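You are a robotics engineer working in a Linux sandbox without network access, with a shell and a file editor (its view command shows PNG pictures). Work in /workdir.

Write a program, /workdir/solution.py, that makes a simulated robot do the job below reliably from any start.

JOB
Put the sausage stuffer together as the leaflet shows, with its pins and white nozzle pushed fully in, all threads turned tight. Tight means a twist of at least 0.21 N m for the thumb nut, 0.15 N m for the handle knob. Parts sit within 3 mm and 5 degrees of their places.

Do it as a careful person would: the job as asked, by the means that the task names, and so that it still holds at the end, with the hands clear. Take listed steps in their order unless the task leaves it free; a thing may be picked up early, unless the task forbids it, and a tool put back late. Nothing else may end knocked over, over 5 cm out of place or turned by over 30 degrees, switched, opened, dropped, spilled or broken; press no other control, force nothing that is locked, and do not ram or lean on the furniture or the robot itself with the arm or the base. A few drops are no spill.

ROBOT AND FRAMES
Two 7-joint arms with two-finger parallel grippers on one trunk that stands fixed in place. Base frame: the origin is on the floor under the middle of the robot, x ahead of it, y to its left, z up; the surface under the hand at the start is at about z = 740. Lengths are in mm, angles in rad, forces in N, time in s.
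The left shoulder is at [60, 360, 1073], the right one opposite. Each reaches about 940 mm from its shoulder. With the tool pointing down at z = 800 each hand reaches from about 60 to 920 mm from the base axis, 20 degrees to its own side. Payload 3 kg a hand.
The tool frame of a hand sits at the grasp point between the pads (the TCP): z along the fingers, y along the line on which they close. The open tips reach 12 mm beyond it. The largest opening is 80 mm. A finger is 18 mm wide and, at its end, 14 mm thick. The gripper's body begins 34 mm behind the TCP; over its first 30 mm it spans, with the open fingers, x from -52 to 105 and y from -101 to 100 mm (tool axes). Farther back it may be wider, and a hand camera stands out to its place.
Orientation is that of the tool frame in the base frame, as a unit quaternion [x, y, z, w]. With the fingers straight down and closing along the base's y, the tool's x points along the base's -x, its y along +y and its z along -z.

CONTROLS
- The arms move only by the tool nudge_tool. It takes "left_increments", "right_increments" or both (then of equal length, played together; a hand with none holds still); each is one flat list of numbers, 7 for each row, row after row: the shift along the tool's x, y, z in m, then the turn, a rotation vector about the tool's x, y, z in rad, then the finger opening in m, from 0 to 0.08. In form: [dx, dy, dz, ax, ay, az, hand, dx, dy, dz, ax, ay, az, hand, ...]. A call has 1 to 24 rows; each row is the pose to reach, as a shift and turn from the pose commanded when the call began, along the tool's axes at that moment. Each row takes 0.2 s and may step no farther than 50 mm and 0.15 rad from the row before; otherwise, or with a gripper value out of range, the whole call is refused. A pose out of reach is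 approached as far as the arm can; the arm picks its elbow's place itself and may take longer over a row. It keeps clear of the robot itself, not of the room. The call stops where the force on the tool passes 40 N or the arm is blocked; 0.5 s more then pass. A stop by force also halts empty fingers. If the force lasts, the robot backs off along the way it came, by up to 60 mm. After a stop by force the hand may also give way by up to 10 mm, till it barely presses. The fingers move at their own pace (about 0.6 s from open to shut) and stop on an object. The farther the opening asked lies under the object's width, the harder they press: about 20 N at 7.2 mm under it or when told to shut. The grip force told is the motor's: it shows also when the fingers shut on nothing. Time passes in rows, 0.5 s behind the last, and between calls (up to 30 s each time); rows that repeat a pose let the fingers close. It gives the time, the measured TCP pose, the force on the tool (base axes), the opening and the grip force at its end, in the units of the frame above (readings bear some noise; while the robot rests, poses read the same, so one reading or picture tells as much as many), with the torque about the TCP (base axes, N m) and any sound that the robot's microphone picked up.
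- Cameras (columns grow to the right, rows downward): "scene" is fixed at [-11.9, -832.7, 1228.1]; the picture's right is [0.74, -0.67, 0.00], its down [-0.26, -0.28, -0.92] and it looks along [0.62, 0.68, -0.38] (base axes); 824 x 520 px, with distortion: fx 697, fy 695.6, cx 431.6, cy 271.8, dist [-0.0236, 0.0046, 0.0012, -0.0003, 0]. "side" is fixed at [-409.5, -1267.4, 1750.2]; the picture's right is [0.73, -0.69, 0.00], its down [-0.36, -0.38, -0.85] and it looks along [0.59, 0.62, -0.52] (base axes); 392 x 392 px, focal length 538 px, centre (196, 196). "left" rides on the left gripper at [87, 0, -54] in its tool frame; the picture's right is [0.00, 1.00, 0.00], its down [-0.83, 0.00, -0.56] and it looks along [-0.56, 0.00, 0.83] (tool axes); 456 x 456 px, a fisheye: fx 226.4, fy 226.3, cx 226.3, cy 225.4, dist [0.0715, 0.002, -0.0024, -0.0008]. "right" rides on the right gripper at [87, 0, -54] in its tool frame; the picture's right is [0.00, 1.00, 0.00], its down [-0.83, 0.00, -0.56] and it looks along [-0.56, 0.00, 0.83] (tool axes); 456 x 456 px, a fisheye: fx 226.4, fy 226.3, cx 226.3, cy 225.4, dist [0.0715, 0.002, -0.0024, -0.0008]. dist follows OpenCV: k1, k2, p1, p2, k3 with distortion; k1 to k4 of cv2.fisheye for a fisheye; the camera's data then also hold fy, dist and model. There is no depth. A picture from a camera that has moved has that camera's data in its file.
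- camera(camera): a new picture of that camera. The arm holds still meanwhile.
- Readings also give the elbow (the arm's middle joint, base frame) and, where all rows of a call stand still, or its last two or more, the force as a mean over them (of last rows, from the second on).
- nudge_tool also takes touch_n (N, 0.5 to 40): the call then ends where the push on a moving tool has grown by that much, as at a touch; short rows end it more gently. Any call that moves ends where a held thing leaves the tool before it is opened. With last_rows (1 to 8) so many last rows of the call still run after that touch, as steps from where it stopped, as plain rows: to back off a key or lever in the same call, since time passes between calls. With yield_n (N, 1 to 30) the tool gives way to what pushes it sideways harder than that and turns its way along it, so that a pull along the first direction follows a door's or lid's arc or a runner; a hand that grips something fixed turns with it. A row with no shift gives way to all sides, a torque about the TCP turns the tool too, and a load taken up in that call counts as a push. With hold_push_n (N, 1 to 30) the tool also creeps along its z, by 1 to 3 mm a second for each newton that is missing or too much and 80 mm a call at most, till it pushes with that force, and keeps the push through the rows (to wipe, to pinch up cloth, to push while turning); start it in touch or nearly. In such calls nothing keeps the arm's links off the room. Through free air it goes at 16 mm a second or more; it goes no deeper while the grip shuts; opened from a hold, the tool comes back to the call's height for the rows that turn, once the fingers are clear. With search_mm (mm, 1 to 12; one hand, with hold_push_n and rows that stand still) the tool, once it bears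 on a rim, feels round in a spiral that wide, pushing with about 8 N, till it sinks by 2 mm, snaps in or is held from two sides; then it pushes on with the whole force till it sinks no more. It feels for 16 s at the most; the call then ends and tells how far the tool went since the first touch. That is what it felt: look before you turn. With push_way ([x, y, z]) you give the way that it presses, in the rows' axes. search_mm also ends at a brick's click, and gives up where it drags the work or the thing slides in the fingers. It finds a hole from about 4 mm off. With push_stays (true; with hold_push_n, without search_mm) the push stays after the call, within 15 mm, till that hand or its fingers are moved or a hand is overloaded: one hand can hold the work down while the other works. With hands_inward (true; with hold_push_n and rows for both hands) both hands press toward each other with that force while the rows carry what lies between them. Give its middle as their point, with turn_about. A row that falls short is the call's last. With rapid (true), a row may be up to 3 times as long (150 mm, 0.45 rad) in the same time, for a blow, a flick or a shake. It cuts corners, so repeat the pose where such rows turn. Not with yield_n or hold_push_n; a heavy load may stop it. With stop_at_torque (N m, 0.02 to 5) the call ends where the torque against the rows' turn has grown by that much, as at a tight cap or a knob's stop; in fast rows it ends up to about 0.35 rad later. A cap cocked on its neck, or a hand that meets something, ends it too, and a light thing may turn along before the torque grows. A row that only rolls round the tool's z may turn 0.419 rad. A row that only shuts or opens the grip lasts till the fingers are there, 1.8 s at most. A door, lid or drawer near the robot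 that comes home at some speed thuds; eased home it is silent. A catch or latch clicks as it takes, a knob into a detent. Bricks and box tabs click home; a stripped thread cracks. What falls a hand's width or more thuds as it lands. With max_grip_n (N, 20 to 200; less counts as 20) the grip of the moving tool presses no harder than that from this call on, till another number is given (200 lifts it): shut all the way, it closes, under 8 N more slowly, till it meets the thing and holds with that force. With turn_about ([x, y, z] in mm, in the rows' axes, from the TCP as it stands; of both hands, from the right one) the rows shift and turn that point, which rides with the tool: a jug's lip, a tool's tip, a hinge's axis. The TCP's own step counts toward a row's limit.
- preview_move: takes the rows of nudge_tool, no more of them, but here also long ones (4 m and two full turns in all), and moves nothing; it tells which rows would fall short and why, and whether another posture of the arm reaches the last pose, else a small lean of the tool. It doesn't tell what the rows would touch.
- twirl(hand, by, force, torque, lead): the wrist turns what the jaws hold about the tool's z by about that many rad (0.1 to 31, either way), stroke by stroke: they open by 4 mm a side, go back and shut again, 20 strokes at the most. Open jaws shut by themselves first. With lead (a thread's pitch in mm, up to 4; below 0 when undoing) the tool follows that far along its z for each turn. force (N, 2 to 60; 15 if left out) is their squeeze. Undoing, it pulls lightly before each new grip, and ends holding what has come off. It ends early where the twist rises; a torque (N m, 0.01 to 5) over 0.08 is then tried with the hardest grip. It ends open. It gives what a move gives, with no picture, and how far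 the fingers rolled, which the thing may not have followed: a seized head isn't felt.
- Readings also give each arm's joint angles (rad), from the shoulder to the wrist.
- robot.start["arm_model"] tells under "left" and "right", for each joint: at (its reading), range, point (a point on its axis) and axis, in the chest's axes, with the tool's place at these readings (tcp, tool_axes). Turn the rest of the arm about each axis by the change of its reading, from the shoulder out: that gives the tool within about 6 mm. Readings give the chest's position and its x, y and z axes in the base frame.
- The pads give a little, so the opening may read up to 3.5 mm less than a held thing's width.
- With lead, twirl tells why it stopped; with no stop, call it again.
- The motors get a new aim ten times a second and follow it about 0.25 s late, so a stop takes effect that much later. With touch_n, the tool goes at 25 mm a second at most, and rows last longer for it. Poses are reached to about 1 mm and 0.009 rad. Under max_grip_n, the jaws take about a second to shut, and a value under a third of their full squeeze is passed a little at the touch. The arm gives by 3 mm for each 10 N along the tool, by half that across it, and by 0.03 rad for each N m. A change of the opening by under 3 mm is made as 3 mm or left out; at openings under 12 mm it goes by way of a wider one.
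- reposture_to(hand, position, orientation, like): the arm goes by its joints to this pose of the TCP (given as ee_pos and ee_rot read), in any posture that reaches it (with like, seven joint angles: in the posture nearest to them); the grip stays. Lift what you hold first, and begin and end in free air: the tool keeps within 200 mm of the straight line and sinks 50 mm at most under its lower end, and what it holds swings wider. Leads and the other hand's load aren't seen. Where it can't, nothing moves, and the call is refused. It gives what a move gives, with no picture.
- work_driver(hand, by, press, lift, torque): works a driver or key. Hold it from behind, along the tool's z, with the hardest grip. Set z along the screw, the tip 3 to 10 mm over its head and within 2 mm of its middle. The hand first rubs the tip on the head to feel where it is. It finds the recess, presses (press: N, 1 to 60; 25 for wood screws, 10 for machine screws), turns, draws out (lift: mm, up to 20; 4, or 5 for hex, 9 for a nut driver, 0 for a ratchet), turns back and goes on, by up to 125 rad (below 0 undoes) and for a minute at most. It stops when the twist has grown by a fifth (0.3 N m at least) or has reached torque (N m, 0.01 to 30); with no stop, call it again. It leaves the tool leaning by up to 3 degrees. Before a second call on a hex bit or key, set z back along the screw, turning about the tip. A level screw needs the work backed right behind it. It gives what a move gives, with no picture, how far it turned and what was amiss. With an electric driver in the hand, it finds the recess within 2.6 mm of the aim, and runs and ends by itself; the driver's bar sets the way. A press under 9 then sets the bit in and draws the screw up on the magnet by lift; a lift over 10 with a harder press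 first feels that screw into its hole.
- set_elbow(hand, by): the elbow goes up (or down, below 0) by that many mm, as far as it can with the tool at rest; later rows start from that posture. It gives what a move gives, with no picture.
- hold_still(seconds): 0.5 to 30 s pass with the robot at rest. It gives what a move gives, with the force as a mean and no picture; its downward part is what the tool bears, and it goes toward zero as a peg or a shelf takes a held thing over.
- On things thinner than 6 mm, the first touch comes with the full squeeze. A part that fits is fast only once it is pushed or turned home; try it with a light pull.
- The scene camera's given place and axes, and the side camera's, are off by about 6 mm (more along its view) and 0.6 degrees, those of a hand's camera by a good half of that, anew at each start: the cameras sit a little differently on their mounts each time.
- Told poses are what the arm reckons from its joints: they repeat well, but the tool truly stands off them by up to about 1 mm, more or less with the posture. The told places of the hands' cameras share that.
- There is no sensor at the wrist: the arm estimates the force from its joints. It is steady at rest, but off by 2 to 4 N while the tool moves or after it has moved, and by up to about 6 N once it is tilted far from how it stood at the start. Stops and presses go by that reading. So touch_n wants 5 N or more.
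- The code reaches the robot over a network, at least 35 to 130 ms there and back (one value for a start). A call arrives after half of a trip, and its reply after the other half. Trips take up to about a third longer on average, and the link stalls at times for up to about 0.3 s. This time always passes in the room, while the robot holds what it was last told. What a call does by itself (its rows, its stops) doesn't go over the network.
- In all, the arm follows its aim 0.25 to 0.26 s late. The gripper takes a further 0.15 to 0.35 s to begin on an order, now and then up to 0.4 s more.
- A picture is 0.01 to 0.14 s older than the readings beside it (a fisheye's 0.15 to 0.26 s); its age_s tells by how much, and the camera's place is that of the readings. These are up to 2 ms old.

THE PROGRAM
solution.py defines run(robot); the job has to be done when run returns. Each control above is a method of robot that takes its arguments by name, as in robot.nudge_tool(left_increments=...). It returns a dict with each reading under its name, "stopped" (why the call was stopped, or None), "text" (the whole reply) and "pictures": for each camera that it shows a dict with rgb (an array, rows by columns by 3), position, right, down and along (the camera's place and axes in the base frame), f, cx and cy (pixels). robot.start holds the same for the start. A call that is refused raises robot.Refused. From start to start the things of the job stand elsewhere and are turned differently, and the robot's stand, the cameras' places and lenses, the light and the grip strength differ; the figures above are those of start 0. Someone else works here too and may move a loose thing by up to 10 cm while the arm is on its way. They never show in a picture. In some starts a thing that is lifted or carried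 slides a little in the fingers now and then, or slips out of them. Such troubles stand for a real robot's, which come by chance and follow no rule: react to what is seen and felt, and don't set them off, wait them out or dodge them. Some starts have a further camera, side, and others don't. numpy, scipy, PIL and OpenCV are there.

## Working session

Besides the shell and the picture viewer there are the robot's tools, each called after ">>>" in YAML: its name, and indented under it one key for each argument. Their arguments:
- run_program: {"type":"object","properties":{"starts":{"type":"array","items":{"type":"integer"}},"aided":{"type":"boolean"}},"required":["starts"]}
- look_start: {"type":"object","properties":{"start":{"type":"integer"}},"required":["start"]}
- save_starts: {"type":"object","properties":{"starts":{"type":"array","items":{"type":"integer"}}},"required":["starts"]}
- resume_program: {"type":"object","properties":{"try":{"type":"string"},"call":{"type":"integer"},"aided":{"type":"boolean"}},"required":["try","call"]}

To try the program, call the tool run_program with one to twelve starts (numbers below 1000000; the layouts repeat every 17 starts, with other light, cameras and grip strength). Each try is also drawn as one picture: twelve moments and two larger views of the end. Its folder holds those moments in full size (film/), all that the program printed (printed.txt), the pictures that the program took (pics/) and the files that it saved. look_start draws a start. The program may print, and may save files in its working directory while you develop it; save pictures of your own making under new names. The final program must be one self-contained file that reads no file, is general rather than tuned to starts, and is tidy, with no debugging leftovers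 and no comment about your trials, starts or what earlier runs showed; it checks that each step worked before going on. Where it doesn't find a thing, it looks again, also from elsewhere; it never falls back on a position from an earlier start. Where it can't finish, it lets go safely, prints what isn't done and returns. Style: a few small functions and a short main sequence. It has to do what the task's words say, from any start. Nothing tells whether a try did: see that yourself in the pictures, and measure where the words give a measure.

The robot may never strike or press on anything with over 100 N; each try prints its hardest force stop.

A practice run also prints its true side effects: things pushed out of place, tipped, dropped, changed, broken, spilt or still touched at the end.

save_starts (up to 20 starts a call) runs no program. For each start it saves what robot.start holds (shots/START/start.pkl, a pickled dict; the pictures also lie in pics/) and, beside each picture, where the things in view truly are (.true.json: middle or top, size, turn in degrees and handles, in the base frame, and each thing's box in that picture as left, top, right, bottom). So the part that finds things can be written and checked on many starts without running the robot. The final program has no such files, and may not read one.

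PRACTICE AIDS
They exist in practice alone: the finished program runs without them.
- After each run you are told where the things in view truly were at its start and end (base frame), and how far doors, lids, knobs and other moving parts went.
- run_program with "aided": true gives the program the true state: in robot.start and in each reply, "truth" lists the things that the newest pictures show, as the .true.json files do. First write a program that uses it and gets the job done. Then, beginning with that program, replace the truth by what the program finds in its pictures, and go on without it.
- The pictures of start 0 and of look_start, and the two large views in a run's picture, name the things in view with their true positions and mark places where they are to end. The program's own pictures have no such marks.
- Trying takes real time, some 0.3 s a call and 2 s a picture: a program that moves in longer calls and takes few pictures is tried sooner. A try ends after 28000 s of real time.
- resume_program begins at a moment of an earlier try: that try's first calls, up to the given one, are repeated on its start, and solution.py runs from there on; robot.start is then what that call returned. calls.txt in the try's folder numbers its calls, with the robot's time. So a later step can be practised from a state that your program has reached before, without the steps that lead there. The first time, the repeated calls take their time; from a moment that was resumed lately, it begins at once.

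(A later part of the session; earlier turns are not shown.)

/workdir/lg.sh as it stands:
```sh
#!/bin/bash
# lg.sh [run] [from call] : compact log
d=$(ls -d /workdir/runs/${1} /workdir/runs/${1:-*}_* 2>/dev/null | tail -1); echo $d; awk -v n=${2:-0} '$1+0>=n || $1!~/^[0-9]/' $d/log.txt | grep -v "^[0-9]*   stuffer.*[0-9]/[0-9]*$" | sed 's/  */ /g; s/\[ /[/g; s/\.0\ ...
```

>>> run_program:
  starts: [39,40,41,42,43,44,45,46,47,48,49,50]
  aided: true

```text
start 39: the program ran to its end; ended at 2048 s after 911 calls; force stops 0; side effects: none; picture: runs/065_start39/film.png
truly, at the start (base frame, mm): stuffer base middle [739.0, -25.0, 768.0], turned -96.0 degrees; column middle [752.0, 325.0, 834.0], turned -73.0 degrees; lock pin middle [619.0, -256.0, 748.0], turned 59.0 degrees; column middle [769.0, 272.0, 834.0], turned -73.0 degrees; lock pin middle [589.0, 370.0, 748.0], turned -88.0 degrees; stuffer barrel middle [751.0, -321.0, 797.0], turned 15.0 degrees; wide nozzle middle [700.0, 258.0, 770.0], turned -54.0 degrees; plunger middle [883.0, -371.0, 850.0], turned -69.0 degrees; barrel cover middle [613.0, -517.0, 754.0], turned -8.0 degrees; cross bar middle [873.0, 230.0, 746.0], turned -91.0 degrees; plunger handle middle [590.0, 71.0, 748.0], turned 114.0 degrees; narrow nozzle middle [784.0, 221.0, 827.0], turned -73.0 degrees; thumb nut middle [556.0, -60.0, 751.0], turned -6.0 degrees; thumb nut middle [556.0, -195.0, 751.0], turned -147.0 degrees; handle knob middle [539.0, -398.0, 752.0], turned -82.0 degrees; parts holder middle [731.0, 266.0, 767.0], turned -73.0 degrees
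truly, at the end (base frame, mm): stuffer base middle [708.0, -28.0, 768.0], turned -96.0 degrees; column middle [702.0, -116.0, 844.0], turned -98.0 degrees; lock pin middle [691.0, -114.0, 780.0], turned -98.0 degrees; column middle [722.0, 59.0, 844.0], turned -97.0 degrees; lock pin middle [711.0, 60.0, 780.0], turned -98.0 degrees; stuffer barrel middle [698.0, -27.0, 813.0], turned -97.0 degrees; wide nozzle middle [609.0, -17.0, 777.0], turned -84.0 degrees; plunger middle [713.0, -29.0, 870.0], turned -162.0 degrees; barrel cover middle [713.0, -29.0, 878.0], turned 92.0 degrees; cross bar middle [713.0, -29.0, 912.0], turned 84.0 degrees; plunger handle middle [713.0, -29.0, 958.0], turned 85.0 degrees; narrow nozzle middle [754.0, -100.0, 813.0], turned 173.0 degrees; thumb nut middle [722.0, 59.0, 929.0], turned 28.0 degrees; thumb nut middle [702.0, -116.0, 929.0], turned -116.0 degrees; handle knob middle [713.0, -29.0, 978.0], turned -130.0 degrees
Setback: the handle is no longer where it was
The stuffer is put together.

start 40: the program ran to its end; ended at 1086 s after 705 calls; force stops 0; side effects: none; picture: runs/065_start40/film.png
truly, at the start (base frame, mm): stuffer base middle [709.0, -76.0, 768.0], turned -86.0 degrees; column middle [828.0, 232.0, 834.0], turned -93.0 degrees; lock pin middle [565.0, -221.0, 748.0], turned 70.0 degrees; column middle [825.0, 178.0, 834.0], turned -93.0 degrees; lock pin middle [853.0, -191.0, 748.0], turned -97.0 degrees; stuffer barrel middle [819.0, -367.0, 797.0], turned -77.0 degrees; wide nozzle middle [756.0, 189.0, 770.0], turned -75.0 degrees; plunger middle [508.0, -426.0, 850.0], turned 13.0 degrees; barrel cover middle [684.0, -336.0, 754.0], turned 177.0 degrees; cross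 bar middle [635.0, 224.0, 746.0], turned -83.0 degrees; plunger handle middle [540.0, 177.0, 748.0], turned -33.0 degrees; narrow nozzle middle [823.0, 125.0, 827.0], turned -93.0 degrees; thumb nut middle [545.0, -31.0, 751.0], turned -103.0 degrees; thumb nut middle [654.0, -244.0, 751.0], turned -101.0 degrees; handle knob middle [849.0, -458.0, 752.0], turned -121.0 degrees; parts holder middle [788.0, 185.0, 767.0], turned -93.0 degrees
truly, at the end (base frame, mm): stuffer base middle [680.0, -78.0, 768.0], turned -86.0 degrees; column middle [679.0, 10.0, 844.0], turned 94.0 degrees; lock pin middle [679.0, -167.0, 780.0], turned -86.0 degrees; column middle [690.0, -166.0, 844.0], turned -86.0 degrees; lock pin middle [668.0, 9.0, 780.0], turned -86.0 degrees; stuffer barrel middle [671.0, -79.0, 813.0], turned -87.0 degrees; wide nozzle middle [581.0, -84.0, 777.0], turned 80.0 degrees; plunger middle [685.0, -77.0, 870.0], turned 46.0 degrees; barrel cover middle [684.0, -77.0, 878.0], turned 76.0 degrees; cross bar middle [635.0, 224.0, 746.0], turned -83.0 degrees; plunger handle middle [540.0, 177.0, 748.0], turned -33.0 degrees; narrow nozzle middle [738.0, -141.0, 813.0], turned 168.0 degrees; thumb nut middle [545.0, -31.0, 751.0], turned -103.0 degrees; thumb nut middle [654.0, -244.0, 751.0], turned -101.0 degrees; handle knob middle [849.0, -458.0, 752.0], turned -121.0 degrees; parts holder middle [788.0, 185.0, 767.0], turned -93.0 degrees
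Setback: no way to bring the bar to its place
Setback: no way to bring the bar to its place
Setback: no way to bring the bar to its place
Setback: no way to bring the bar to its place
Setback: no way to bring the bar to its place
Setback: no way to bring the bar to its place
Setback: no way to bring the bar to its place
Setback: no way to bring the bar to its place
Setback: no way to bring the bar to its place
Setback: no way to bring the bar to its place
Setback: no way to bring the bar to its place

start 41: the program ran to its end; ended at 2080 s after 920 calls; force stops 0; side effects: none; picture: runs/065_start41/film.png
truly, at the start (base frame, mm): stuffer base middle [740.0, -74.0, 768.0], turned 106.0 degrees; column middle [785.0, 253.0, 834.0], turned -102.0 degrees; lock pin middle [578.0, -41.0, 748.0], turned -101.0 degrees; column middle [773.0, 199.0, 834.0], turned -102.0 degrees; lock pin middle [478.0, 44.0, 748.0], turned -176.0 degrees; stuffer barrel middle [624.0, -341.0, 797.0], turned -18.0 degrees; wide nozzle middle [706.0, 221.0, 770.0], turned -83.0 degrees; plunger middle [800.0, -375.0, 850.0], turned 97.0 degrees; barrel cover middle [589.0, -487.0, 754.0], turned -77.0 degrees; cross bar middle [578.0, 241.0, 746.0], turned 87.0 degrees; plunger handle middle [486.0, 279.0, 748.0], turned 10.0 degrees; narrow nozzle middle [762.0, 148.0, 827.0], turned -102.0 degrees; thumb nut middle [814.0, -249.0, 751.0], turned 81.0 degrees; thumb nut middle [600.0, -229.0, 751.0], turned 104.0 degrees; handle knob middle [489.0, -159.0, 752.0], turned -158.0 degrees; parts holder middle [738.0, 212.0, 767.0], turned -102.0 degrees
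truly, at the end (base frame, mm): stuffer base middle [620.0, -80.0, 768.0], turned 101.0 degrees; column middle [599.0, 5.0, 844.0], turned -80.0 degrees; lock pin middle [645.0, -165.0, 780.0], turned 100.0 degrees; column middle [634.0, -168.0, 844.0], turned -79.0 degrees; lock pin middle [610.0, 8.0, 780.0], turned 103.0 degrees; stuffer barrel middle [630.0, -78.0, 813.0], turned 101.0 degrees; wide nozzle middle [718.0, -59.0, 777.0], turned -85.0 degrees; plunger middle [616.0, -80.0, 870.0], turned -55.0 degrees; barrel cover middle [616.0, -80.0, 878.0], turned 69.0 degrees; cross bar middle [617.0, -80.0, 912.0], turned 102.0 degrees; plunger handle middle [616.0, -81.0, 958.0], turned -78.0 degrees; narrow nozzle middle [554.0, -26.0, 813.0], turned -108.0 degrees; thumb nut middle [599.0, 5.0, 929.0], turned 104.0 degrees; thumb nut middle [634.0, -168.0, 929.0], turned -111.0 degrees; handle knob middle [616.0, -80.0, 978.0], turned 10.0 degrees
Setback: the handle is no longer where it was
Setback: the white nozzle is not in its place
The stuffer is put together.

start 42: the program ran to its end; ended at 1847 s after 832 calls; force stops 0; side effects: none; picture: runs/065_start42/film.png
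truly, at the start (base frame, mm): stuffer base middle [775.0, -161.0, 768.0], turned -88.0 degrees; column middle [743.0, 235.0, 834.0], turned -92.0 degrees; lock pin middle [573.0, -231.0, 748.0], turned -10.0 degrees; column middle [741.0, 180.0, 834.0], turned -92.0 degrees; lock pin middle [491.0, 8.0, 748.0], turned -50.0 degrees; stuffer barrel middle [799.0, -351.0, 797.0], turned -91.0 degrees; wide nozzle middle [672.0, 190.0, 770.0], turned -73.0 degrees; plunger middle [534.0, -87.0, 850.0], turned -106.0 degrees; barrel cover middle [710.0, -547.0, 754.0], turned -5.0 degrees; cross bar middle [567.0, 141.0, 746.0], turned 91.0 degrees; plunger handle middle [509.0, 177.0, 748.0], turned -78.0 degrees; narrow nozzle middle [740.0, 127.0, 827.0], turned -92.0 degrees; thumb nut middle [611.0, -403.0, 751.0], turned -51.0 degrees; thumb nut middle [644.0, -24.0, 751.0], turned -119.0 degrees; handle knob middle [825.0, -443.0, 752.0], turned 176.0 degrees; parts holder middle [704.0, 186.0, 767.0], turned -92.0 degrees
truly, at the end (base frame, mm): stuffer base middle [775.0, -161.0, 768.0], turned -88.0 degrees; column middle [783.0, -249.0, 844.0], turned -88.0 degrees; lock pin middle [762.0, -74.0, 780.0], turned -86.0 degrees; column middle [775.0, -73.0, 844.0], turned -88.0 degrees; lock pin middle [771.0, -249.0, 780.0], turned -87.0 degrees; stuffer barrel middle [765.0, -161.0, 813.0], turned -88.0 degrees; wide nozzle middle [676.0, -165.0, 778.0], turned 90.0 degrees; plunger middle [778.0, -161.0, 870.0], turned -54.0 degrees; barrel cover middle [779.0, -161.0, 878.0], turned 87.0 degrees; cross bar middle [779.0, -160.0, 912.0], turned 93.0 degrees; plunger handle middle [778.0, -161.0, 958.0], turned -87.0 degrees; narrow nozzle middle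 [831.0, -225.0, 813.0], turned -177.0 degrees; thumb nut middle [775.0, -73.0, 929.0], turned -6.0 degrees; thumb nut middle [783.0, -249.0, 929.0], turned -140.0 degrees; handle knob middle [778.0, -161.0, 978.0], turned -171.0 degrees
Setback: the white nozzle is not in its place
The stuffer is put together.

start 43: the program ran to its end; ended at 2187 s after 1107 calls; force stops 1, the hardest at 40 N; side effects: stuff handle is still touched; picture: runs/065_start43/film.png
truly, at the start (base frame, mm): stuffer base middle [780.0, -136.0, 768.0], turned -78.0 degrees; column middle [801.0, 179.0, 834.0], turned -91.0 degrees; lock pin middle [615.0, 112.0, 748.0], turned -52.0 degrees; column middle [800.0, 124.0, 834.0], turned -91.0 degrees; lock pin middle [633.0, -46.0, 748.0], turned 104.0 degrees; stuffer barrel middle [889.0, -522.0, 797.0], turned -45.0 degrees; wide nozzle middle [730.0, 132.0, 770.0], turned -73.0 degrees; plunger middle [586.0, -464.0, 850.0], turned -107.0 degrees; barrel cover middle [716.0, -449.0, 754.0], turned -76.0 degrees; cross bar middle [532.0, 71.0, 746.0], turned 100.0 degrees; plunger handle middle [890.0, 225.0, 748.0], turned 65.0 degrees; narrow nozzle middle [799.0, 71.0, 827.0], turned -91.0 degrees; thumb nut middle [530.0, -200.0, 751.0], turned -161.0 degrees; thumb nut middle [654.0, -340.0, 751.0], turned 147.0 degrees; handle knob middle [695.0, -557.0, 752.0], turned -8.0 degrees; parts holder middle [763.0, 129.0, 767.0], turned -91.0 degrees
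truly, at the end (base frame, mm): stuffer base middle [759.0, -153.0, 768.0], turned -73.0 degrees; column middle [737.0, -68.0, 844.0], turned -74.0 degrees; lock pin middle [727.0, -72.0, 780.0], turned -74.0 degrees; column middle [788.0, -237.0, 844.0], turned -74.0 degrees; lock pin middle [778.0, -240.0, 780.0], turned -73.0 degrees; stuffer barrel middle [749.0, -156.0, 813.0], turned -73.0 degrees; wide nozzle middle [662.0, -183.0, 777.0], turned 96.0 degrees; plunger middle [761.0, -153.0, 871.0], turned 44.0 degrees; barrel cover middle [762.0, -152.0, 878.0], turned 24.0 degrees; cross bar middle [762.0, -152.0, 912.0], turned -73.0 degrees; plunger handle middle [760.0, -154.0, 959.0], turned 71.0 degrees; narrow nozzle middle [830.0, -201.0, 813.0], turned -134.0 degrees; thumb nut middle [787.0, -237.0, 929.0], turned -120.0 degrees; thumb nut middle [736.0, -69.0, 929.0], turned -163.0 degrees; handle knob middle [761.0, -154.0, 985.0], turned 18.0 degrees; parts holder middle [763.0, 129.0, 767.0], turned -91.0 degrees
Setback: the right arm stopped: stopped in row 5 (right hand): the held thing left the tool; the commanded pose is now the measured one
Setback: the knob is not in its place
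Setback: the right arm stopped: stopped in row 6 (right hand): the force on the tool passed its limit at 40 N (the readings are from after the stop); the commanded pose is now the measured one
Setback: the fingers did not get round the handle
Setback: the fingers did not get round the handle
Setback: the fingers did not get round the handle
Setback: the fingers did not get round the handle
Setback: the fingers did not get round the handle
Setback: the fingers did not get round the handle
Setback: the fingers did not get round the handle
Setback: the fingers did not get round the handle

start 44: the program ran to its end; ended at 2299 s after 1007 calls; force stops 0; side effects: none; picture: runs/065_start44/film.png
truly, at the start (base frame, mm): stuffer base middle [664.0, -31.0, 768.0], turned 56.0 degrees; column middle [752.0, 317.0, 834.0], turned -78.0 degrees; lock pin middle [480.0, 135.0, 748.0], turned 10.0 degrees; column middle [763.0, 264.0, 834.0], turned -78.0 degrees; lock pin middle [438.0, 60.0, 748.0], turned -94.0 degrees; stuffer barrel middle [726.0, -277.0, 797.0], turned 79.0 degrees; wide nozzle middle [693.0, 256.0, 770.0], turned -59.0 degrees; plunger middle [549.0, -415.0, 850.0], turned -116.0 degrees; barrel cover middle [540.0, -262.0, 754.0], turned 8.0 degrees; cross bar middle [583.0, 253.0, 746.0], turned -90.0 degrees; plunger handle middle [503.0, 306.0, 748.0], turned -90.0 degrees; narrow nozzle middle [774.0, 212.0, 827.0], turned -78.0 degrees; thumb nut middle [486.0, -146.0, 751.0], turned 0.0 degrees; thumb nut middle [418.0, -152.0, 751.0], turned 62.0 degrees; handle knob middle [829.0, -360.0, 752.0], turned -170.0 degrees; parts holder middle [726.0, 261.0, 767.0], turned -78.0 degrees
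truly, at the end (base frame, mm): stuffer base middle [589.0, -41.0, 768.0], turned 56.0 degrees; column middle [635.0, 34.0, 844.0], turned -125.0 degrees; lock pin middle [645.0, 28.0, 780.0], turned 57.0 degrees; column middle [536.0, -111.0, 844.0], turned -124.0 degrees; lock pin middle [546.0, -117.0, 780.0], turned 57.0 degrees; stuffer barrel middle [597.0, -46.0, 813.0], turned 56.0 degrees; wide nozzle middle [671.0, -96.0, 777.0], turned -138.0 degrees; plunger middle [585.0, -38.0, 870.0], turned 171.0 degrees; barrel cover middle [585.0, -37.0, 878.0], turned 150.0 degrees; cross bar middle [585.0, -37.0, 912.0], turned -124.0 degrees; plunger handle middle [584.0, -38.0, 958.0], turned -123.0 degrees; narrow nozzle middle [582.0, 44.0, 813.0], turned -109.0 degrees; thumb nut middle [635.0, 34.0, 929.0], turned 4.0 degrees; thumb nut middle [536.0, -111.0, 929.0], turned 79.0 degrees; handle knob middle [585.0, -38.0, 978.0], turned 135.0 degrees
The stuffer is put together.

start 45: the program ran to its end; ended at 3266 s after 1565 calls; force stops 0; side effects: none; picture: runs/065_start45/film.png
truly, at the start (base frame, mm): stuffer base middle [743.0, -62.0, 768.0], turned -82.0 degrees; column middle [822.0, 279.0, 834.0], turned -106.0 degrees; lock pin middle [498.0, 21.0, 748.0], turned 134.0 degrees; column middle [807.0, 226.0, 834.0], turned -106.0 degrees; lock pin middle [580.0, -119.0, 748.0], turned 162.0 degrees; stuffer barrel middle [784.0, -356.0, 797.0], turned 26.0 degrees; wide nozzle middle [742.0, 253.0, 770.0], turned -88.0 degrees; plunger middle [761.0, -536.0, 850.0], turned 9.0 degrees; barrel cover middle [538.0, -223.0, 754.0], turned -90.0 degrees; cross bar middle [599.0, 245.0, 746.0], turned -79.0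 degrees; plunger handle middle [590.0, 67.0, 748.0], turned 39.0 degrees; narrow nozzle middle [792.0, 175.0, 827.0], turned -106.0 degrees; thumb nut middle [505.0, -95.0, 751.0], turned -110.0 degrees; thumb nut middle [581.0, -17.0, 751.0], turned -78.0 degrees; handle knob middle [530.0, -381.0, 752.0], turned -8.0 degrees; leaflet middle [978.0, 18.0, 873.0], turned -92.0 degrees
truly, at the end (base frame, mm): stuffer base middle [710.0, -43.0, 768.0], turned -80.0 degrees; column middle [730.0, -129.0, 844.0], turned -81.0 degrees; lock pin middle [687.0, 42.0, 780.0], turned -79.0 degrees; column middle [699.0, 44.0, 844.0], turned -80.0 degrees; lock pin middle [718.0, -131.0, 780.0], turned -80.0 degrees; stuffer barrel middle [700.0, -45.0, 813.0], turned -81.0 degrees; wide nozzle middle [611.0, -59.0, 777.0], turned 86.0 degrees; plunger middle [715.0, -42.0, 870.0], turned 56.0 degrees; barrel cover middle [715.0, -43.0, 878.0], turned 29.0 degrees; cross bar middle [715.0, -42.0, 912.0], turned -80.0 degrees; plunger handle middle [714.0, -43.0, 958.0], turned 101.0 degrees; narrow nozzle middle [775.0, -98.0, 814.0], turned -166.0 degrees; thumb nut middle [699.0, 44.0, 929.0], turned -105.0 degrees; thumb nut middle [730.0, -129.0, 929.0], turned -116.0 degrees; handle knob middle [715.0, -42.0, 985.0], turned 2.0 degrees; parts holder middle [772.0, 241.0, 767.0], turned -106.0 degrees
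Setback: the knob is not in its place
Setback: no way to bring the knob to its place
Setback: no way to bring the knob to its place
Setback: no way to bring the knob to its place
Setback: cannot find the knob
Setback: the knob is no longer where it was
Setback: no way to bring the knob to its place
Setback: no way to bring the knob to its place
Setback: no way to bring the knob to its place
Setback: cannot find the knob
Setback: cannot find the knob

start 46: the program ran to its end; ended at 2735 s after 1604 calls; force stops 0; side effects: none; picture: runs/065_start46/film.png
truly, at the start (base frame, mm): stuffer base middle [701.0, -156.0, 768.0], turned -90.0 degrees; column middle [711.0, 137.0, 834.0], turned -83.0 degrees; lock pin middle [476.0, -256.0, 748.0], turned -109.0 degrees; column middle [718.0, 82.0, 834.0], turned -83.0 degrees; lock pin middle [465.0, -4.0, 748.0], turned -72.0 degrees; stuffer barrel middle [708.0, -432.0, 797.0], turned 109.0 degrees; wide nozzle middle [648.0, 81.0, 770.0], turned -65.0 degrees; plunger middle [705.0, -595.0, 850.0], turned -30.0 degrees; barrel cover middle [523.0, -376.0, 754.0], turned -81.0 degrees; cross bar middle [514.0, 139.0, 746.0], turned -126.0 degrees; plunger handle middle [652.0, 260.0, 748.0], turned -76.0 degrees; narrow nozzle middle [724.0, 29.0, 827.0], turned -83.0 degrees; thumb nut middle [518.0, -99.0, 751.0], turned -80.0 degrees; thumb nut middle [534.0, -187.0, 751.0], turned -88.0 degrees; handle knob middle [429.0, -364.0, 752.0], turned -108.0 degrees; parts holder middle [680.0, 83.0, 767.0], turned -83.0 degrees
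truly, at the end (base frame, mm): stuffer base middle [702.0, -181.0, 768.0], turned -91.0 degrees; column middle [709.0, -94.0, 844.0], turned -91.0 degrees; lock pin middle [692.0, -269.0, 780.0], turned -92.0 degrees; column middle [705.0, -269.0, 844.0], turned -91.0 degrees; lock pin middle [693.0, -93.0, 779.0], turned -93.0 degrees; stuffer barrel middle [685.0, -179.0, 821.0], turned -95.0 degrees; wide nozzle middle [590.0, -171.0, 794.0], turned 90.0 degrees; plunger middle [704.0, -181.0, 876.0], turned -4.0 degrees; barrel cover middle [706.0, -182.0, 884.0], turned 37.0 degrees; cross bar middle [708.0, -181.0, 912.0], turned 89.0 degrees; plunger handle middle [491.0, 47.0, 748.0], turned -90.0 degrees; narrow nozzle middle [755.0, -249.0, 813.0], turned -115.0 degrees; thumb nut middle [710.0, -94.0, 929.0], turned -76.0 degrees; thumb nut middle [706.0, -269.0, 929.0], turned -26.0 degrees; handle knob middle [429.0, -364.0, 752.0], turned -108.0 degrees; parts holder middle [681.0, 83.0, 767.0], turned -83.0 degrees
Setback: the pin is no longer where it was
Setback: the handle does not go in
Setback: the handle is no longer where it was
Setback: the handle does not go in
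Setback: the handle is no longer where it was
Setback: the handle does not go in
Setback: the handle is no longer where it was
Setback: the handle does not go in
Setback: the handle is no longer where it was
Setback: the handle does not go in
Setback: the handle is no longer where it was

start 47: the program ran to its end; ended at 2412 s after 1119 calls; force stops 0; side effects: none; picture: runs/065_start47/film.png
truly, at the start (base frame, mm): stuffer base middle [683.0, -142.0, 768.0], turned -89.0 degrees; column middle [759.0, 180.0, 834.0], turned -113.0 degrees; lock pin middle [473.0, -99.0, 748.0], turned 133.0 degrees; column middle [737.0, 129.0, 834.0], turned -113.0 degrees; lock pin middle [493.0, -303.0, 748.0], turned -171.0 degrees; stuffer barrel middle [698.0, -351.0, 797.0], turned -79.0 degrees; wide nozzle middle [675.0, 164.0, 770.0], turned -95.0 degrees; plunger middle [612.0, -477.0, 850.0], turned 9.0 degrees; barrel cover middle [452.0, -422.0, 754.0], turned -145.0 degrees; cross bar middle [569.0, 112.0, 746.0], turned 93.0 degrees; plunger handle middle [462.0, 134.0, 748.0], turned 144.0 degrees; narrow nozzle middle [716.0, 81.0, 827.0], turned -113.0 degrees; thumb nut middle [546.0, -203.0, 751.0], turned -73.0 degrees; thumb nut middle [620.0, -560.0, 751.0], turned 135.0 degrees; handle knob middle [873.0, -363.0, 752.0], turned -78.0 degrees; parts holder middle [704.0, 149.0, 767.0], turned -113.0 degrees
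truly, at the end (base frame, mm): stuffer base middle [686.0, -191.0, 768.0], turned -91.0 degrees; column middle [688.0, -279.0, 844.0], turned -93.0 degrees; lock pin middle [674.0, -279.0, 780.0], turned -90.0 degrees; column middle [692.0, -103.0, 844.0], turned -92.0 degrees; lock pin middle [681.0, -103.0, 780.0], turned -90.0 degrees; stuffer barrel middle [677.0, -191.0, 813.0], turned -92.0 degrees; wide nozzle middle [587.0, -187.0, 777.0], turned -85.0 degrees; plunger middle [690.0, -191.0, 870.0], turned 121.0 degrees; barrel cover middle [691.0, -191.0, 878.0], turned -12.0 degrees; cross bar middle [691.0, -191.0, 912.0], turned -91.0 degrees; plunger handle middle [691.0, -191.0, 958.0], turned 88.0 degrees; narrow nozzle middle [739.0, -258.0, 813.0], turned -120.0 degrees; thumb nut middle [688.0, -279.0, 929.0], turned 46.0 degrees; thumb nut middle [692.0, -103.0, 929.0], turned -162.0 degrees; handle knob middle [690.0, -191.0, 978.0], turned 17.0 degrees
Setback: the right arm stopped: stopped in row 19 (right hand): the held thing left the tool; the commanded pose is now the measured one
Setback: no free way for the right arm
Setback: no free way for the right arm
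Setback: no free way for the right arm
Setback: the right arm stopped: stopped in row 5 (right hand): the held thing left the tool; the commanded pose is now the measured one
The stuffer is put together.

start 48: the program ran to its end; ended at 17 s after 12 calls; force stops 0; side effects: none; picture: runs/065_start48/film.png
truly, at the start (base frame, mm): stuffer base middle [771.0, -207.0, 768.0], turned 5.0 degrees; column middle [793.0, 223.0, 834.0], turned -52.0 degrees; lock pin middle [498.0, -203.0, 748.0], turned 157.0 degrees; column middle [827.0, 180.0, 834.0], turned -52.0 degrees; lock pin middle [589.0, -279.0, 748.0], turned -86.0 degrees; stuffer barrel middle [762.0, -384.0, 797.0], turned 78.0 degrees; wide nozzle middle [767.0, 143.0, 770.0], turned -34.0 degrees; plunger middle [723.0, -604.0, 850.0], turned -39.0 degrees; barrel cover middle [583.0, -405.0, 754.0], turned -27.0 degrees; cross bar middle [607.0, 132.0, 746.0], turned -107.0 degrees; plunger handle middle [719.0, 19.0, 748.0], turned 0.0 degrees; narrow nozzle middle [859.0, 138.0, 827.0], turned -52.0 degrees; thumb nut middle [596.0, -84.0, 751.0], turned 16.0 degrees; thumb nut middle [520.0, -22.0, 751.0], turned -2.0 degrees; handle knob middle [741.0, -490.0, 752.0], turned -10.0 degrees
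truly, at the end (base frame, mm): stuffer base middle [771.0, -207.0, 768.0], turned 5.0 degrees; column middle [793.0, 223.0, 834.0], turned -52.0 degrees; lock pin middle [498.0, -203.0, 748.0], turned 157.0 degrees; column middle [827.0, 180.0, 834.0], turned -52.0 degrees; lock pin middle [589.0, -279.0, 748.0], turned -86.0 degrees; stuffer barrel middle [762.0, -384.0, 797.0], turned 78.0 degrees; wide nozzle middle [767.0, 143.0, 770.0], turned -34.0 degrees; plunger middle [723.0, -604.0, 850.0], turned -39.0 degrees; barrel cover middle [583.0, -405.0, 754.0], turned -27.0 degrees; cross bar middle [607.0, 132.0, 746.0], turned -107.0 degrees; plunger handle middle [719.0, 19.0, 748.0], turned 0.0 degrees; narrow nozzle middle [859.0, 138.0, 827.0], turned -52.0 degrees; thumb nut middle [596.0, -84.0, 751.0], turned 16.0 degrees; thumb nut middle [520.0, -22.0, 751.0], turned -2.0 degrees; handle knob middle [741.0, -490.0, 752.0], turned -10.0 degrees
Setback: no free way for the left arm
Setback: no free way for the left arm
Setback: no free way for the left arm
Setback: no free way for the left arm
Setback: no free way for the left arm
Setback: no free way for the left arm
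Setback: no free way for the left arm
Setback: no free way for the left arm
Setback: no free way for the left arm
Setback: no free way for the left arm
Setback: no free way for the left arm

start 49: the program ran to its end; ended at 3536 s after 1563 calls; force stops 0; side effects: none; picture: runs/065_start49/film.png
truly, at the start (base frame, mm): stuffer base middle [713.0, -54.0, 768.0], turned -105.0 degrees; column middle [770.0, 275.0, 834.0], turned -95.0 degrees; lock pin middle [472.0, 87.0, 748.0], turned 5.0 degrees; column middle [765.0, 220.0, 834.0], turned -95.0 degrees; lock pin middle [491.0, -75.0, 748.0], turned -17.0 degrees; stuffer barrel middle [703.0, -301.0, 797.0], turned -92.0 degrees; wide nozzle middle [696.0, 234.0, 770.0], turned -77.0 degrees; plunger middle [624.0, -425.0, 850.0], turned 64.0 degrees; barrel cover middle [520.0, -263.0, 754.0], turned 22.0 degrees; cross bar middle [589.0, 235.0, 746.0], turned -103.0 degrees; plunger handle middle [500.0, 265.0, 748.0], turned -75.0 degrees; narrow nozzle middle [760.0, 167.0, 827.0], turned -95.0 degrees; thumb nut middle [482.0, -144.0, 751.0], turned 41.0 degrees; thumb nut middle [491.0, -10.0, 751.0], turned 80.0 degrees; handle knob middle [809.0, -396.0, 752.0], turned 97.0 degrees; parts holder middle [728.0, 229.0, 767.0], turned -95.0 degrees
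truly, at the end (base frame, mm): stuffer base middle [713.0, -54.0, 768.0], turned -105.0 degrees; column middle [695.0, -141.0, 844.0], turned -105.0 degrees; lock pin middle [729.0, 33.0, 780.0], turned -105.0 degrees; column middle [740.0, 30.0, 844.0], turned -105.0 degrees; lock pin middle [684.0, -137.0, 780.0], turned -105.0 degrees; stuffer barrel middle [704.0, -52.0, 813.0], turned -105.0 degrees; wide nozzle middle [617.0, -29.0, 777.0], turned -92.0 degrees; plunger middle [718.0, -56.0, 870.0], turned 95.0 degrees; barrel cover middle [718.0, -55.0, 878.0], turned 113.0 degrees; cross bar middle [718.0, -55.0, 912.0], turned -105.0 degrees; plunger handle middle [500.0, 265.0, 748.0], turned -75.0 degrees; narrow nozzle middle [748.0, -132.0, 813.0], turned 179.0 degrees; thumb nut middle [587.0, -600.0, 751.0], turned -158.0 degrees; thumb nut middle [612.0, 252.0, 755.0], turned 123.0 degrees; handle knob middle [809.0, -396.0, 752.0], turned 97.0 degrees; parts holder middle [728.0, 229.0, 767.0], turned -95.0 degrees
Setback: the bar is no longer where it was
Setback: the left arm stopped: it cannot get there
Setback: the right arm stopped: stopped in row 12 (right hand): the held thing left the tool; the commanded pose is now the measured one
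Setback: the right arm stopped: stopped in row 7 (right hand): the held thing left the tool; the commanded pose is now the measured one
Setback: the right arm stopped: stopped in row 4 (right hand): the held thing left the tool; the commanded pose is now the measured one
Setback: the right arm stopped: stopped in row 4 (right hand): the held thing left the tool; the commanded pose is now the measured one
Setback: no way to bring the nut to its place
Setback: the right arm stopped: stopped in row 3 (right hand): the held thing left the tool; the commanded pose is now the measured one
Setback: the left arm stopped: stopped in row 14 (left hand): the held thing left the tool; the commanded pose is now the measured one
Setback: the right arm stopped: stopped in row 5 (right hand): the held thing left the tool; the commanded pose is now the measured one
Setback: the nut is no longer where it was

start 50: the program ran to its end; ended at 2055 s after 941 calls; force stops 0; side effects: none; picture: runs/065_start50/film.png
truly, at the start (base frame, mm): stuffer base middle [641.0, -36.0, 768.0], turned -91.0 degrees; column middle [620.0, 245.0, 834.0], turned -95.0 degrees; lock pin middle [531.0, -205.0, 748.0], turned 172.0 degrees; column middle [616.0, 190.0, 834.0], turned -95.0 degrees; lock pin middle [659.0, -223.0, 748.0], turned -116.0 degrees; stuffer barrel middle [746.0, -371.0, 797.0], turned -173.0 degrees; wide nozzle middle [547.0, 203.0, 770.0], turned -76.0 degrees; plunger middle [464.0, -474.0, 850.0], turned -43.0 degrees; barrel cover middle [476.0, -19.0, 754.0], turned 178.0 degrees; cross bar middle [718.0, 263.0, 746.0], turned 94.0 degrees; plunger handle middle [445.0, 218.0, 748.0], turned 180.0 degrees; narrow nozzle middle [611.0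, 138.0, 827.0], turned -95.0 degrees; thumb nut middle [592.0, -260.0, 751.0], turned -159.0 degrees; thumb nut middle [449.0, 145.0, 751.0], turned 111.0 degrees; handle knob middle [455.0, -146.0, 752.0], turned 165.0 degrees; parts holder middle [579.0, 198.0, 767.0], turned -95.0 degrees
truly, at the end (base frame, mm): stuffer base middle [659.0, -56.0, 768.0], turned -79.0 degrees; column middle [679.0, -141.0, 844.0], turned -80.0 degrees; lock pin middle [635.0, 29.0, 780.0], turned -79.0 degrees; column middle [647.0, 31.0, 844.0], turned -80.0 degrees; lock pin middle [668.0, -144.0, 780.0], turned -80.0 degrees; stuffer barrel middle [649.0, -58.0, 813.0], turned -81.0 degrees; wide nozzle middle [560.0, -73.0, 777.0], turned 87.0 degrees; plunger middle [664.0, -56.0, 870.0], turned -119.0 degrees; barrel cover middle [663.0, -56.0, 878.0], turned -146.0 degrees; cross bar middle [664.0, -55.0, 912.0], turned 100.0 degrees; plunger handle middle [663.0, -55.0, 958.0], turned 100.0 degrees; narrow nozzle middle [725.0, -111.0, 813.0], turned -109.0 degrees; thumb nut middle [647.0, 31.0, 929.0], turned -59.0 degrees; thumb nut middle [679.0, -141.0, 929.0], turned 116.0 degrees; handle knob middle [664.0, -56.0, 978.0], turned 81.0 degrees
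Setback: the base is no longer where it was
Setback: the pin came down on something
Setback: the pin came down on something
Setback: the knob is not in its place
The stuffer is put together.
```

```bash
cd /workdir; ./lg.sh 065_start48 0 200 14; grep -n -E "STEP|>>>|PLAN" runs/065_start40/log.txt | tail -32 | head -14 | cut -c1-150;  grep -n ">>>\|STEP 1[23]" runs/065_start4[35]/log.txt runs/065_start50/log.txt | cut -c1-140
```

```text
/workdir/runs/065_start48
1 !! nudge_tool  the left wrist leant on something, up to 16 N | stops so far: 1 | stopped in row 2 (left hand): the arm was blocked (hand on something outside); the commanded pose is now the measured
2 >>> Setback: no free way for the left arm
3 !! nudge_tool  the left wrist leant on something, up to 38 N | hardest press of base, trunk or arm so far: 35 N | stops so far: 2 | stopped in row 2 (left hand): the arm was blocked (hand on somethi
3 >>> Setback: no free way for the left arm
4 !! nudge_tool  the left wrist leant on something, up to 49 N | hardest press of base, trunk or arm so far: 41 N | stops so far: 3 | stopped in row 2 (left hand): the arm was blocked (hand on somethi
4 >>> Setback: no free way for the left arm
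5 !! nudge_tool  the left wrist leant on something, up to 30 N | hardest press of base, trunk or arm so far: 41 N | stops so far: 4 | stopped in row 2 (left hand): the arm was blocked (hand on somethi
5 >>> Setback: no free way for the left arm
6 !! nudge_tool  the left wrist leant on something, up to 33 N | hardest press of base, trunk or arm so far: 41 N | stops so far: 5 | stopped in row 2 (left hand): the arm was blocked (hand on somethi
6 >>> Setback: no free way for the left arm
7 !! nudge_tool  the left wrist leant on something, up to 32 N | hardest press of base, trunk or arm so far: 41 N | stops so far: 6 | stopped in row 2 (left hand): the arm was blocked (hand on somethi
7 >>> Setback: no free way for the left arm
8 !! nudge_tool  the left wrist leant on something, up to 33 N | hardest press of base, trunk or arm so far: 41 N | stops so far: 7 | stopped in row 2 (left hand): the arm was blocked (hand on somethi
8 >>> Setback: no free way for the left arm
90:240 PLAN pin to [496.0  75.0] right from [ 563.0 -220.0] grip 2 cost 6 t 398/528
97:259 PLAN pin SEAT right from [496.0  75.0] grip 0 cost 3 t 433/560
125:317 STEP 5 barrel
126:317 PLAN barrel SEAT right from [ 832.0 -364.0] grip 6 cost 1 t 507/642
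140:343 STEP 6 white nozzle
141:343 PLAN white nozzle SEAT left from [757.0 245.0] grip 0 cost 8 t 547/691
156:375 STEP 7 plunger
157:375 PLAN plunger SEAT right from [ 507.0 -426.0] grip 0 cost 1 t 597/739
171:406 STEP 8 cover
172:406 PLAN cover SEAT right from [ 684.0 -337.0] grip 0 cost 3 t 650/794
188:440 STEP 9 bar
189:440 >>> Setback: no way to bring the bar to its place
191:468 STEP 9 bar
192:468 >>> Setback: no way to bring the bar to its place
runs/065_start43/log.txt:127:311 >>> Setback: the right arm stopped: stopped in row 5 (right hand): the held thing left the tool; the comman
runs/065_start43/log.txt:254:660 STEP 12 handle
runs/065_start43/log.txt:278:714 STEP 13 knob
runs/065_start43/log.txt:295:747 >>> Setback: the knob is not in its place
runs/065_start43/log.txt:297:749 >>> Setback: the right arm stopped: stopped in row 6 (right hand): the force on the tool passed its limit a
runs/065_start43/log.txt:305:827 STEP 13 knob
runs/065_start43/log.txt:309:838 >>> Setback: the fingers did not get round the handle
runs/065_start43/log.txt:311:866 STEP 13 knob
runs/065_start43/log.txt:314:876 >>> Setback: the fingers did not get round the handle
runs/065_start43/log.txt:316:904 STEP 13 knob
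runs/065_start43/log.txt:319:914 >>> Setback: the fingers did not get round the handle
runs/065_start43/log.txt:321:942 STEP 13 knob
runs/065_start43/log.txt:325:953 >>> Setback: the fingers did not get round the handle
runs/065_start43/log.txt:327:981 STEP 13 knob
runs/065_start43/log.txt:330:991 >>> Setback: the fingers did not get round the handle
runs/065_start43/log.txt:333:1020 STEP 13 knob
runs/065_start43/log.txt:336:1030 >>> Setback: the fingers did not get round the handle
runs/065_start43/log.txt:338:1058 STEP 13 knob
runs/065_start43/log.txt:342:1069 >>> Setback: the fingers did not get round the handle
runs/065_start43/log.txt:344:1097 STEP 13 knob
runs/065_start43/log.txt:347:1107 >>> Setback: the fingers did not get round the handle
runs/065_start45/log.txt:249:649 STEP 12 handle
runs/065_start45/log.txt:266:680 STEP 13 knob
runs/065_start45/log.txt:283:712 >>> Setback: the knob is not in its place
runs/065_start45/log.txt:288:760 STEP 13 knob
runs/065_start45/log.txt:289:760 >>> Setback: no way to bring the knob to its place
runs/065_start45/log.txt:294:800 STEP 13 knob
runs/065_start45/log.txt:295:800 >>> Setback: no way to bring the knob to its place
runs/065_start45/log.txt:300:847 STEP 13 knob
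runs/065_start45/log.txt:301:847 >>> Setback: no way to bring the knob to its place
runs/065_start45/log.txt:315:996 >>> Setback: cannot find the knob
runs/065_start45/log.txt:321:1046 STEP 13 knob
runs/065_start45/log.txt:326:1055 >>> Setback: the knob is no longer where it was
runs/065_start45/log.txt:331:1104 STEP 13 knob
runs/065_start45/log.txt:332:1104 >>> Setback: no way to bring the knob to its place
runs/065_start45/log.txt:342:1230 STEP 13 knob
runs/065_start45/log.txt:343:1230 >>> Setback: no way to bring the knob to its place
runs/065_start45/log.txt:347:1267 STEP 13 knob
runs/065_start45/log.txt:348:1267 >>> Setback: no way to bring the knob to its place
runs/065_start45/log.txt:362:1415 >>> Setback: cannot find the knob
runs/065_start45/log.txt:376:1565 >>> Setback: cannot find the knob
runs/065_start50/log.txt:109:252 >>> Setback: the base is no longer where it was
runs/065_start50/log.txt:112:260 >>> Setback: the pin came down on something
runs/065_start50/log.txt:115:266 >>> Setback: the pin came down on something
runs/065_start50/log.txt:282:708 STEP 12 handle
runs/065_start50/log.txt:299:739 STEP 13 knob
runs/065_start50/log.txt:316:770 >>> Setback: the knob is not in its place
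runs/065_start50/log.txt:323:847 STEP 13 knob
runs/065_start50/log.txt:338:941 >>> The stuffer is put together.
```

```bash
cd /workdir; ./lg.sh 065_start43 714 200 36;  ./lg.sh 065_start45 680 200 24; ./lg.sh 065_start50 739 200 26; ls runs/065_start48 runs/065_start48/pics | head -20; cat runs/065_start48/calls.txt | head -4
```

```text
/workdir/runs/065_start43
714 stuffer [0 0 -0.2 -0.1] 0.63/1323 handle [0.9 0.1 -1.2 -0.1 0.2 0.2] 0.79/231 col 0.43
714 TRUE handle [0.8 -0.1 218] y-180 t0 z210.0;
714 STEP 13 knob
714 PLAN knob SEAT right from [695 -557] grip 0 cost 5 t 1456/2100
718 locate knob [-0.6 -0.1 0 -0] 0.59/81 col 0.89 e [1 1 0] t0
721 locate knob [0.4 -0.2 0 0] 0.58/109 col 0.87 e [0 1 0] t0
723 feel left 0.2 free F [0.7 -0.1 1.9]
725 take True width 27.1
729 held [-0.3 1.2 -0.7 -0 -0 -0] 0.52/187 col 0.65 e [1 1 0] t0
729 stuffer [0.4 -0.2 -0.2 0.2] 0.65/1443 plunger [0.8 -0.5 -0.2 -0 0 -0] 0.71/24 col 0.00
732 held [-0.5 1.2 -0.7 -0 -0 -0] 0.53/187 col 0.65 e [2 0 -0] t0
732 stuffer [-0.3 -0 0.5 0.1] 0.62/1713 plunger [0.8 -0.5 -0.2 -0 0 -0] 0.55/27 col 0.00
735 held [-0.4 1.2 -0.8 -0 -0 -0] 0.49/187 col 0.66 e [1 0 -0] t0
735 stuffer [-0 -0.3 -0.3 -0] 0.63/1564 plunger [0.9 -0.6 -0.2 -0 0 -0] 0.79/26 col 0.00
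738 held [-0.3 1 -0.9 -0 -0 -0] 0.47/187 col 0.68 e [1 0 -0] t0
738 stuffer [0.1 -0.1 0.1 -0.1] 0.64/1751 plunger [1 -1.1 -0.2 -0 0 -0] 0.75/19 col 0.00
742 feel left 3.2 touch F [-0.2 0 1.2]
747 stuffer [-0.5 1.2 0.4 -0] 0.44/2109 knob [0.9 0.6 4.6 0 -0.1 -0] 0.30/179 col 0.01
747 TRUE knob [3.9 5.4 286] y97 t2 z273.0;
747 >>> Setback: the knob is not in its place
749 !! nudge_tool  stops so far: 1, the hardest at 40 N | stopped in row 6 (right hand): the force on the tool passed its limit at 40 N (the readings are from after the stop); the commanded pose is no
749 >>> Setback: the right arm stopped: stopped in row 6 (right hand): the force on the tool passed its limit at 40 N (the readings are from after the stop); the commanded pose is now the measured one
775 search base True [763.5 -152.7 740] up 1.00 0.58/2483 col 0.58 e [-1 1 0] t0
775 search knob False [762.3 -152 970.6] up 1.00 0.27/232 col 0.84 e [2 1 3] t0
776 unwind left
787 examine knob False at [825.3 -252 927.7] tip 180 fill 0.00 0.28/529 col 0.00 e [-61 101 57] t0
799 examine knob False at [797.3 -132 929.8] tip 90 fill 0.00 0.24/419 col 0.00 e [-33 -19 55] t0
801 unwind right
827 SURVEY done t 1661/2339 [3.1 -0.3 -3.4 -0.4 0.2 -0] [-3.8 4.4 2.3 0.2 0.1 -0.3]
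827 STEP 13 knob
828 unwind left
833 stuffer [0.8 -2.4 1 0.1] 0.51/1812 plunger [1 -1.1 -0.2 -0 -0 -0] 1.00/5 col 0.00
838 feel left 13.7 touch F [3.1 3.1 0.1]
838 >>> Setback: the fingers did not get round the handle
866 SURVEY done t 1730/2390 [2.6 -0.7 -3.8 -0.5 0.2 -0] [-3.2 4.8 2.5 0.2 -0.2 -0.3]
866 STEP 13 knob
/workdir/runs/065_start45
680 stuffer [-0.2 0.3 0.1 -0.3] 0.58/1315 handle [-0.7 -1.1 -0.4 -0.1 -0.4 0.1] 0.79/231 col 0.28
680 TRUE handle [0.9 1.9 218] y-180 t0 z210.0;
680 STEP 13 knob
680 PLAN knob SEAT right from [530 -381] grip 0 cost 4 t 1438/2173
683 locate knob [0.4 -1.1 0 -0] 0.68/81 col 0.82 e [-1 1 0] t0
686 locate knob [0.2 0.2 0 0] 0.59/109 col 0.78 e [-1 1 0] t0
688 feel left -0.2 free F [0.1 -2.6 1.1]
690 take True width 27.7
694 held [-0.1 -1.2 -0.6 0 -0 0] 0.45/183 col 0.56 e [-1 -1 -1] t0
694 stuffer [-0.2 0.1 -0.4 -0] 0.62/1534 plunger [-2.1 0.7 -1.3 0 0 -0] 0.48/24 col 0.00
697 held [-0 -1.3 -0.5 0 -0 0] 0.49/182 col 0.57 e [-1 -1 -0] t1
697 stuffer [0.2 -0 0.8 0.2] 0.56/1687 plunger [-2.1 0.7 -1.3 0 0 -0] 0.26/26 col 0.00
700 held [-0.1 -1 -0.4 0 -0 0] 0.47/183 col 0.59 e [-1 -0 -0] t1
700 stuffer [-0.1 -0.5 -1 0.1] 0.57/1508 plunger [-2.1 0.7 -1.3 0 0 -0] 0.45/26 col 0.00
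703 held [0.2 -1 -0.6 0 -0 0] 0.45/186 col 0.60 e [-1 -1 -0] t0
703 stuffer [-0 -0.1 -0.4 -0] 0.57/1647 plunger [-1.8 0.7 -1.3 0 -0 -0] 0.64/21 col 0.00
707 feel left 4.1 touch F [-1.1 -1.9 0]
712 stuffer [1.2 -2.2 0.2 0.6] 0.48/2088 knob [-1.3 -1.8 10 0.1 0 0] 0.30/180 col 0.02
712 TRUE knob [-4.1 -4.4 286] y82 t2 z274.0;
712 >>> Setback: the knob is not in its place
739 search knob False [715.3 -43.7 975.6] up 1.00 0.35/284 col 0.78 e [-0 2 -2] t0
749 examine knob False at [731.7 12 929.8] tip 90 fill 0.00 0.19/437 col 0.01 e [-17 -54 55] t0
760 examine knob True at [736 -40 751.7] tip 180 fill 0.50 0.00/0 col 0.00 e [-21 -2 233] t0
760 SURVEY done t 1580/2372 [-0.9 -0.6 -6.3 0.2 -0.3 0.1] [4.1 -2 -5.5 -0.3 0.3 -0.2]
/workdir/runs/065_start50
739 stuffer [0.2 -0.2 -0.5 0] 0.64/1475 handle [0.7 0.6 -0.3 -0 0.3 0] 0.74/343 col 0.22
739 TRUE handle [0.7 -0.1 218] y-180 t0 z210.0;
739 STEP 13 knob
739 PLAN knob SEAT right from [454 -147] grip 0 cost 2 t 1506/2147
742 locate knob [-0.2 -2.1 0 -0] 0.66/81 col 0.87 e [-1 1 0] t0
745 locate knob [0.3 -0.6 0 0] 0.54/163 col 0.69 e [-2 1 0] t0
747 feel left 0 free F [1.1 -2.1 -0.9]
749 take True width 27.5
752 held [-0.2 -0.6 -0.6 0 -0 -0] 0.57/186 col 0.55 e [-1 1 -0] t1
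752 stuffer [-0.1 0.3 -0.1 -0.2] 0.64/1497 plunger [0.4 0.5 1.1 -0 -0 0] 0.73/26 col 0.00
755 held [-0.4 -0.3 -0.7 0 -0 -0] 0.56/203 col 0.55 e [-1 1 -1] t1
755 stuffer [-0.1 0.1 0.5 0.1] 0.64/1700 plunger [0.2 0.5 1.1 -0 -0 0] 0.63/28 col 0.00
758 held [-0.4 -0.7 -0.6 0 -0 -0] 0.56/186 col 0.55 e [-1 1 0] t1
758 stuffer [-0.4 -0.4 -0.4 -0] 0.65/1666 plunger [0.5 0.2 1.1 0 -0 0] 0.81/28 col 0.00
761 held [0 -0.6 -0.8 0 -0 -0] 0.53/186 col 0.56 e [-1 2 -1] t1
761 stuffer [0.3 0.3 0.4 -0.1] 0.64/1711 plunger [0.6 0.3 1.1 0 -0 0] 0.93/16 col 0.00
765 feel left 3.7 touch F [2.3 -0.6 0.1]
770 stuffer [0.2 -1.7 -0 0] 0.47/2161 knob [-0.5 -1 8 0.2 -0.1 -0] 0.32/179 col 0.02
770 TRUE knob [5 7.3 285] y-134 t3 z273.0;
770 >>> Setback: the knob is not in its place
797 search base True [663.1 -56.5 740] up 1.00 0.67/2631 col 0.55 e [-0 1 0] t0
797 search knob False [663.8 -56.9 974] up 1.00 0.40/229 col 0.79 e [-1 1 -1] t0
807 examine knob False at [669.9 -108 929.8] tip 90 fill 0.00 0.25/393 col 0.02 e [-7 52 55] t0
819 examine knob False at [657.9 -16 929.8] tip 90 fill 0.00 0.27/294 col 0.02 e [5 -40 55] t0
821 unwind right
847 SURVEY done t 1698/2368 [1.4 2.2 4.5 0.2 -0.2 0.2] [2.2 -2.2 7.1 0.3 0.3 0]
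runs/065_start48:
calls.txt
film
film.png
log.txt
pics
printed.txt
solution.py

runs/065_start48/pics:
000_left.json
000_left.png
000_right.json
000_right.png
000_scene.json
000_scene.png
000_side.json
000_side.png
1 1.1 s nudge_tool
2 4.1 s nudge_tool
3 5.4 s nudge_tool
4 6.7 s nudge_tool
```

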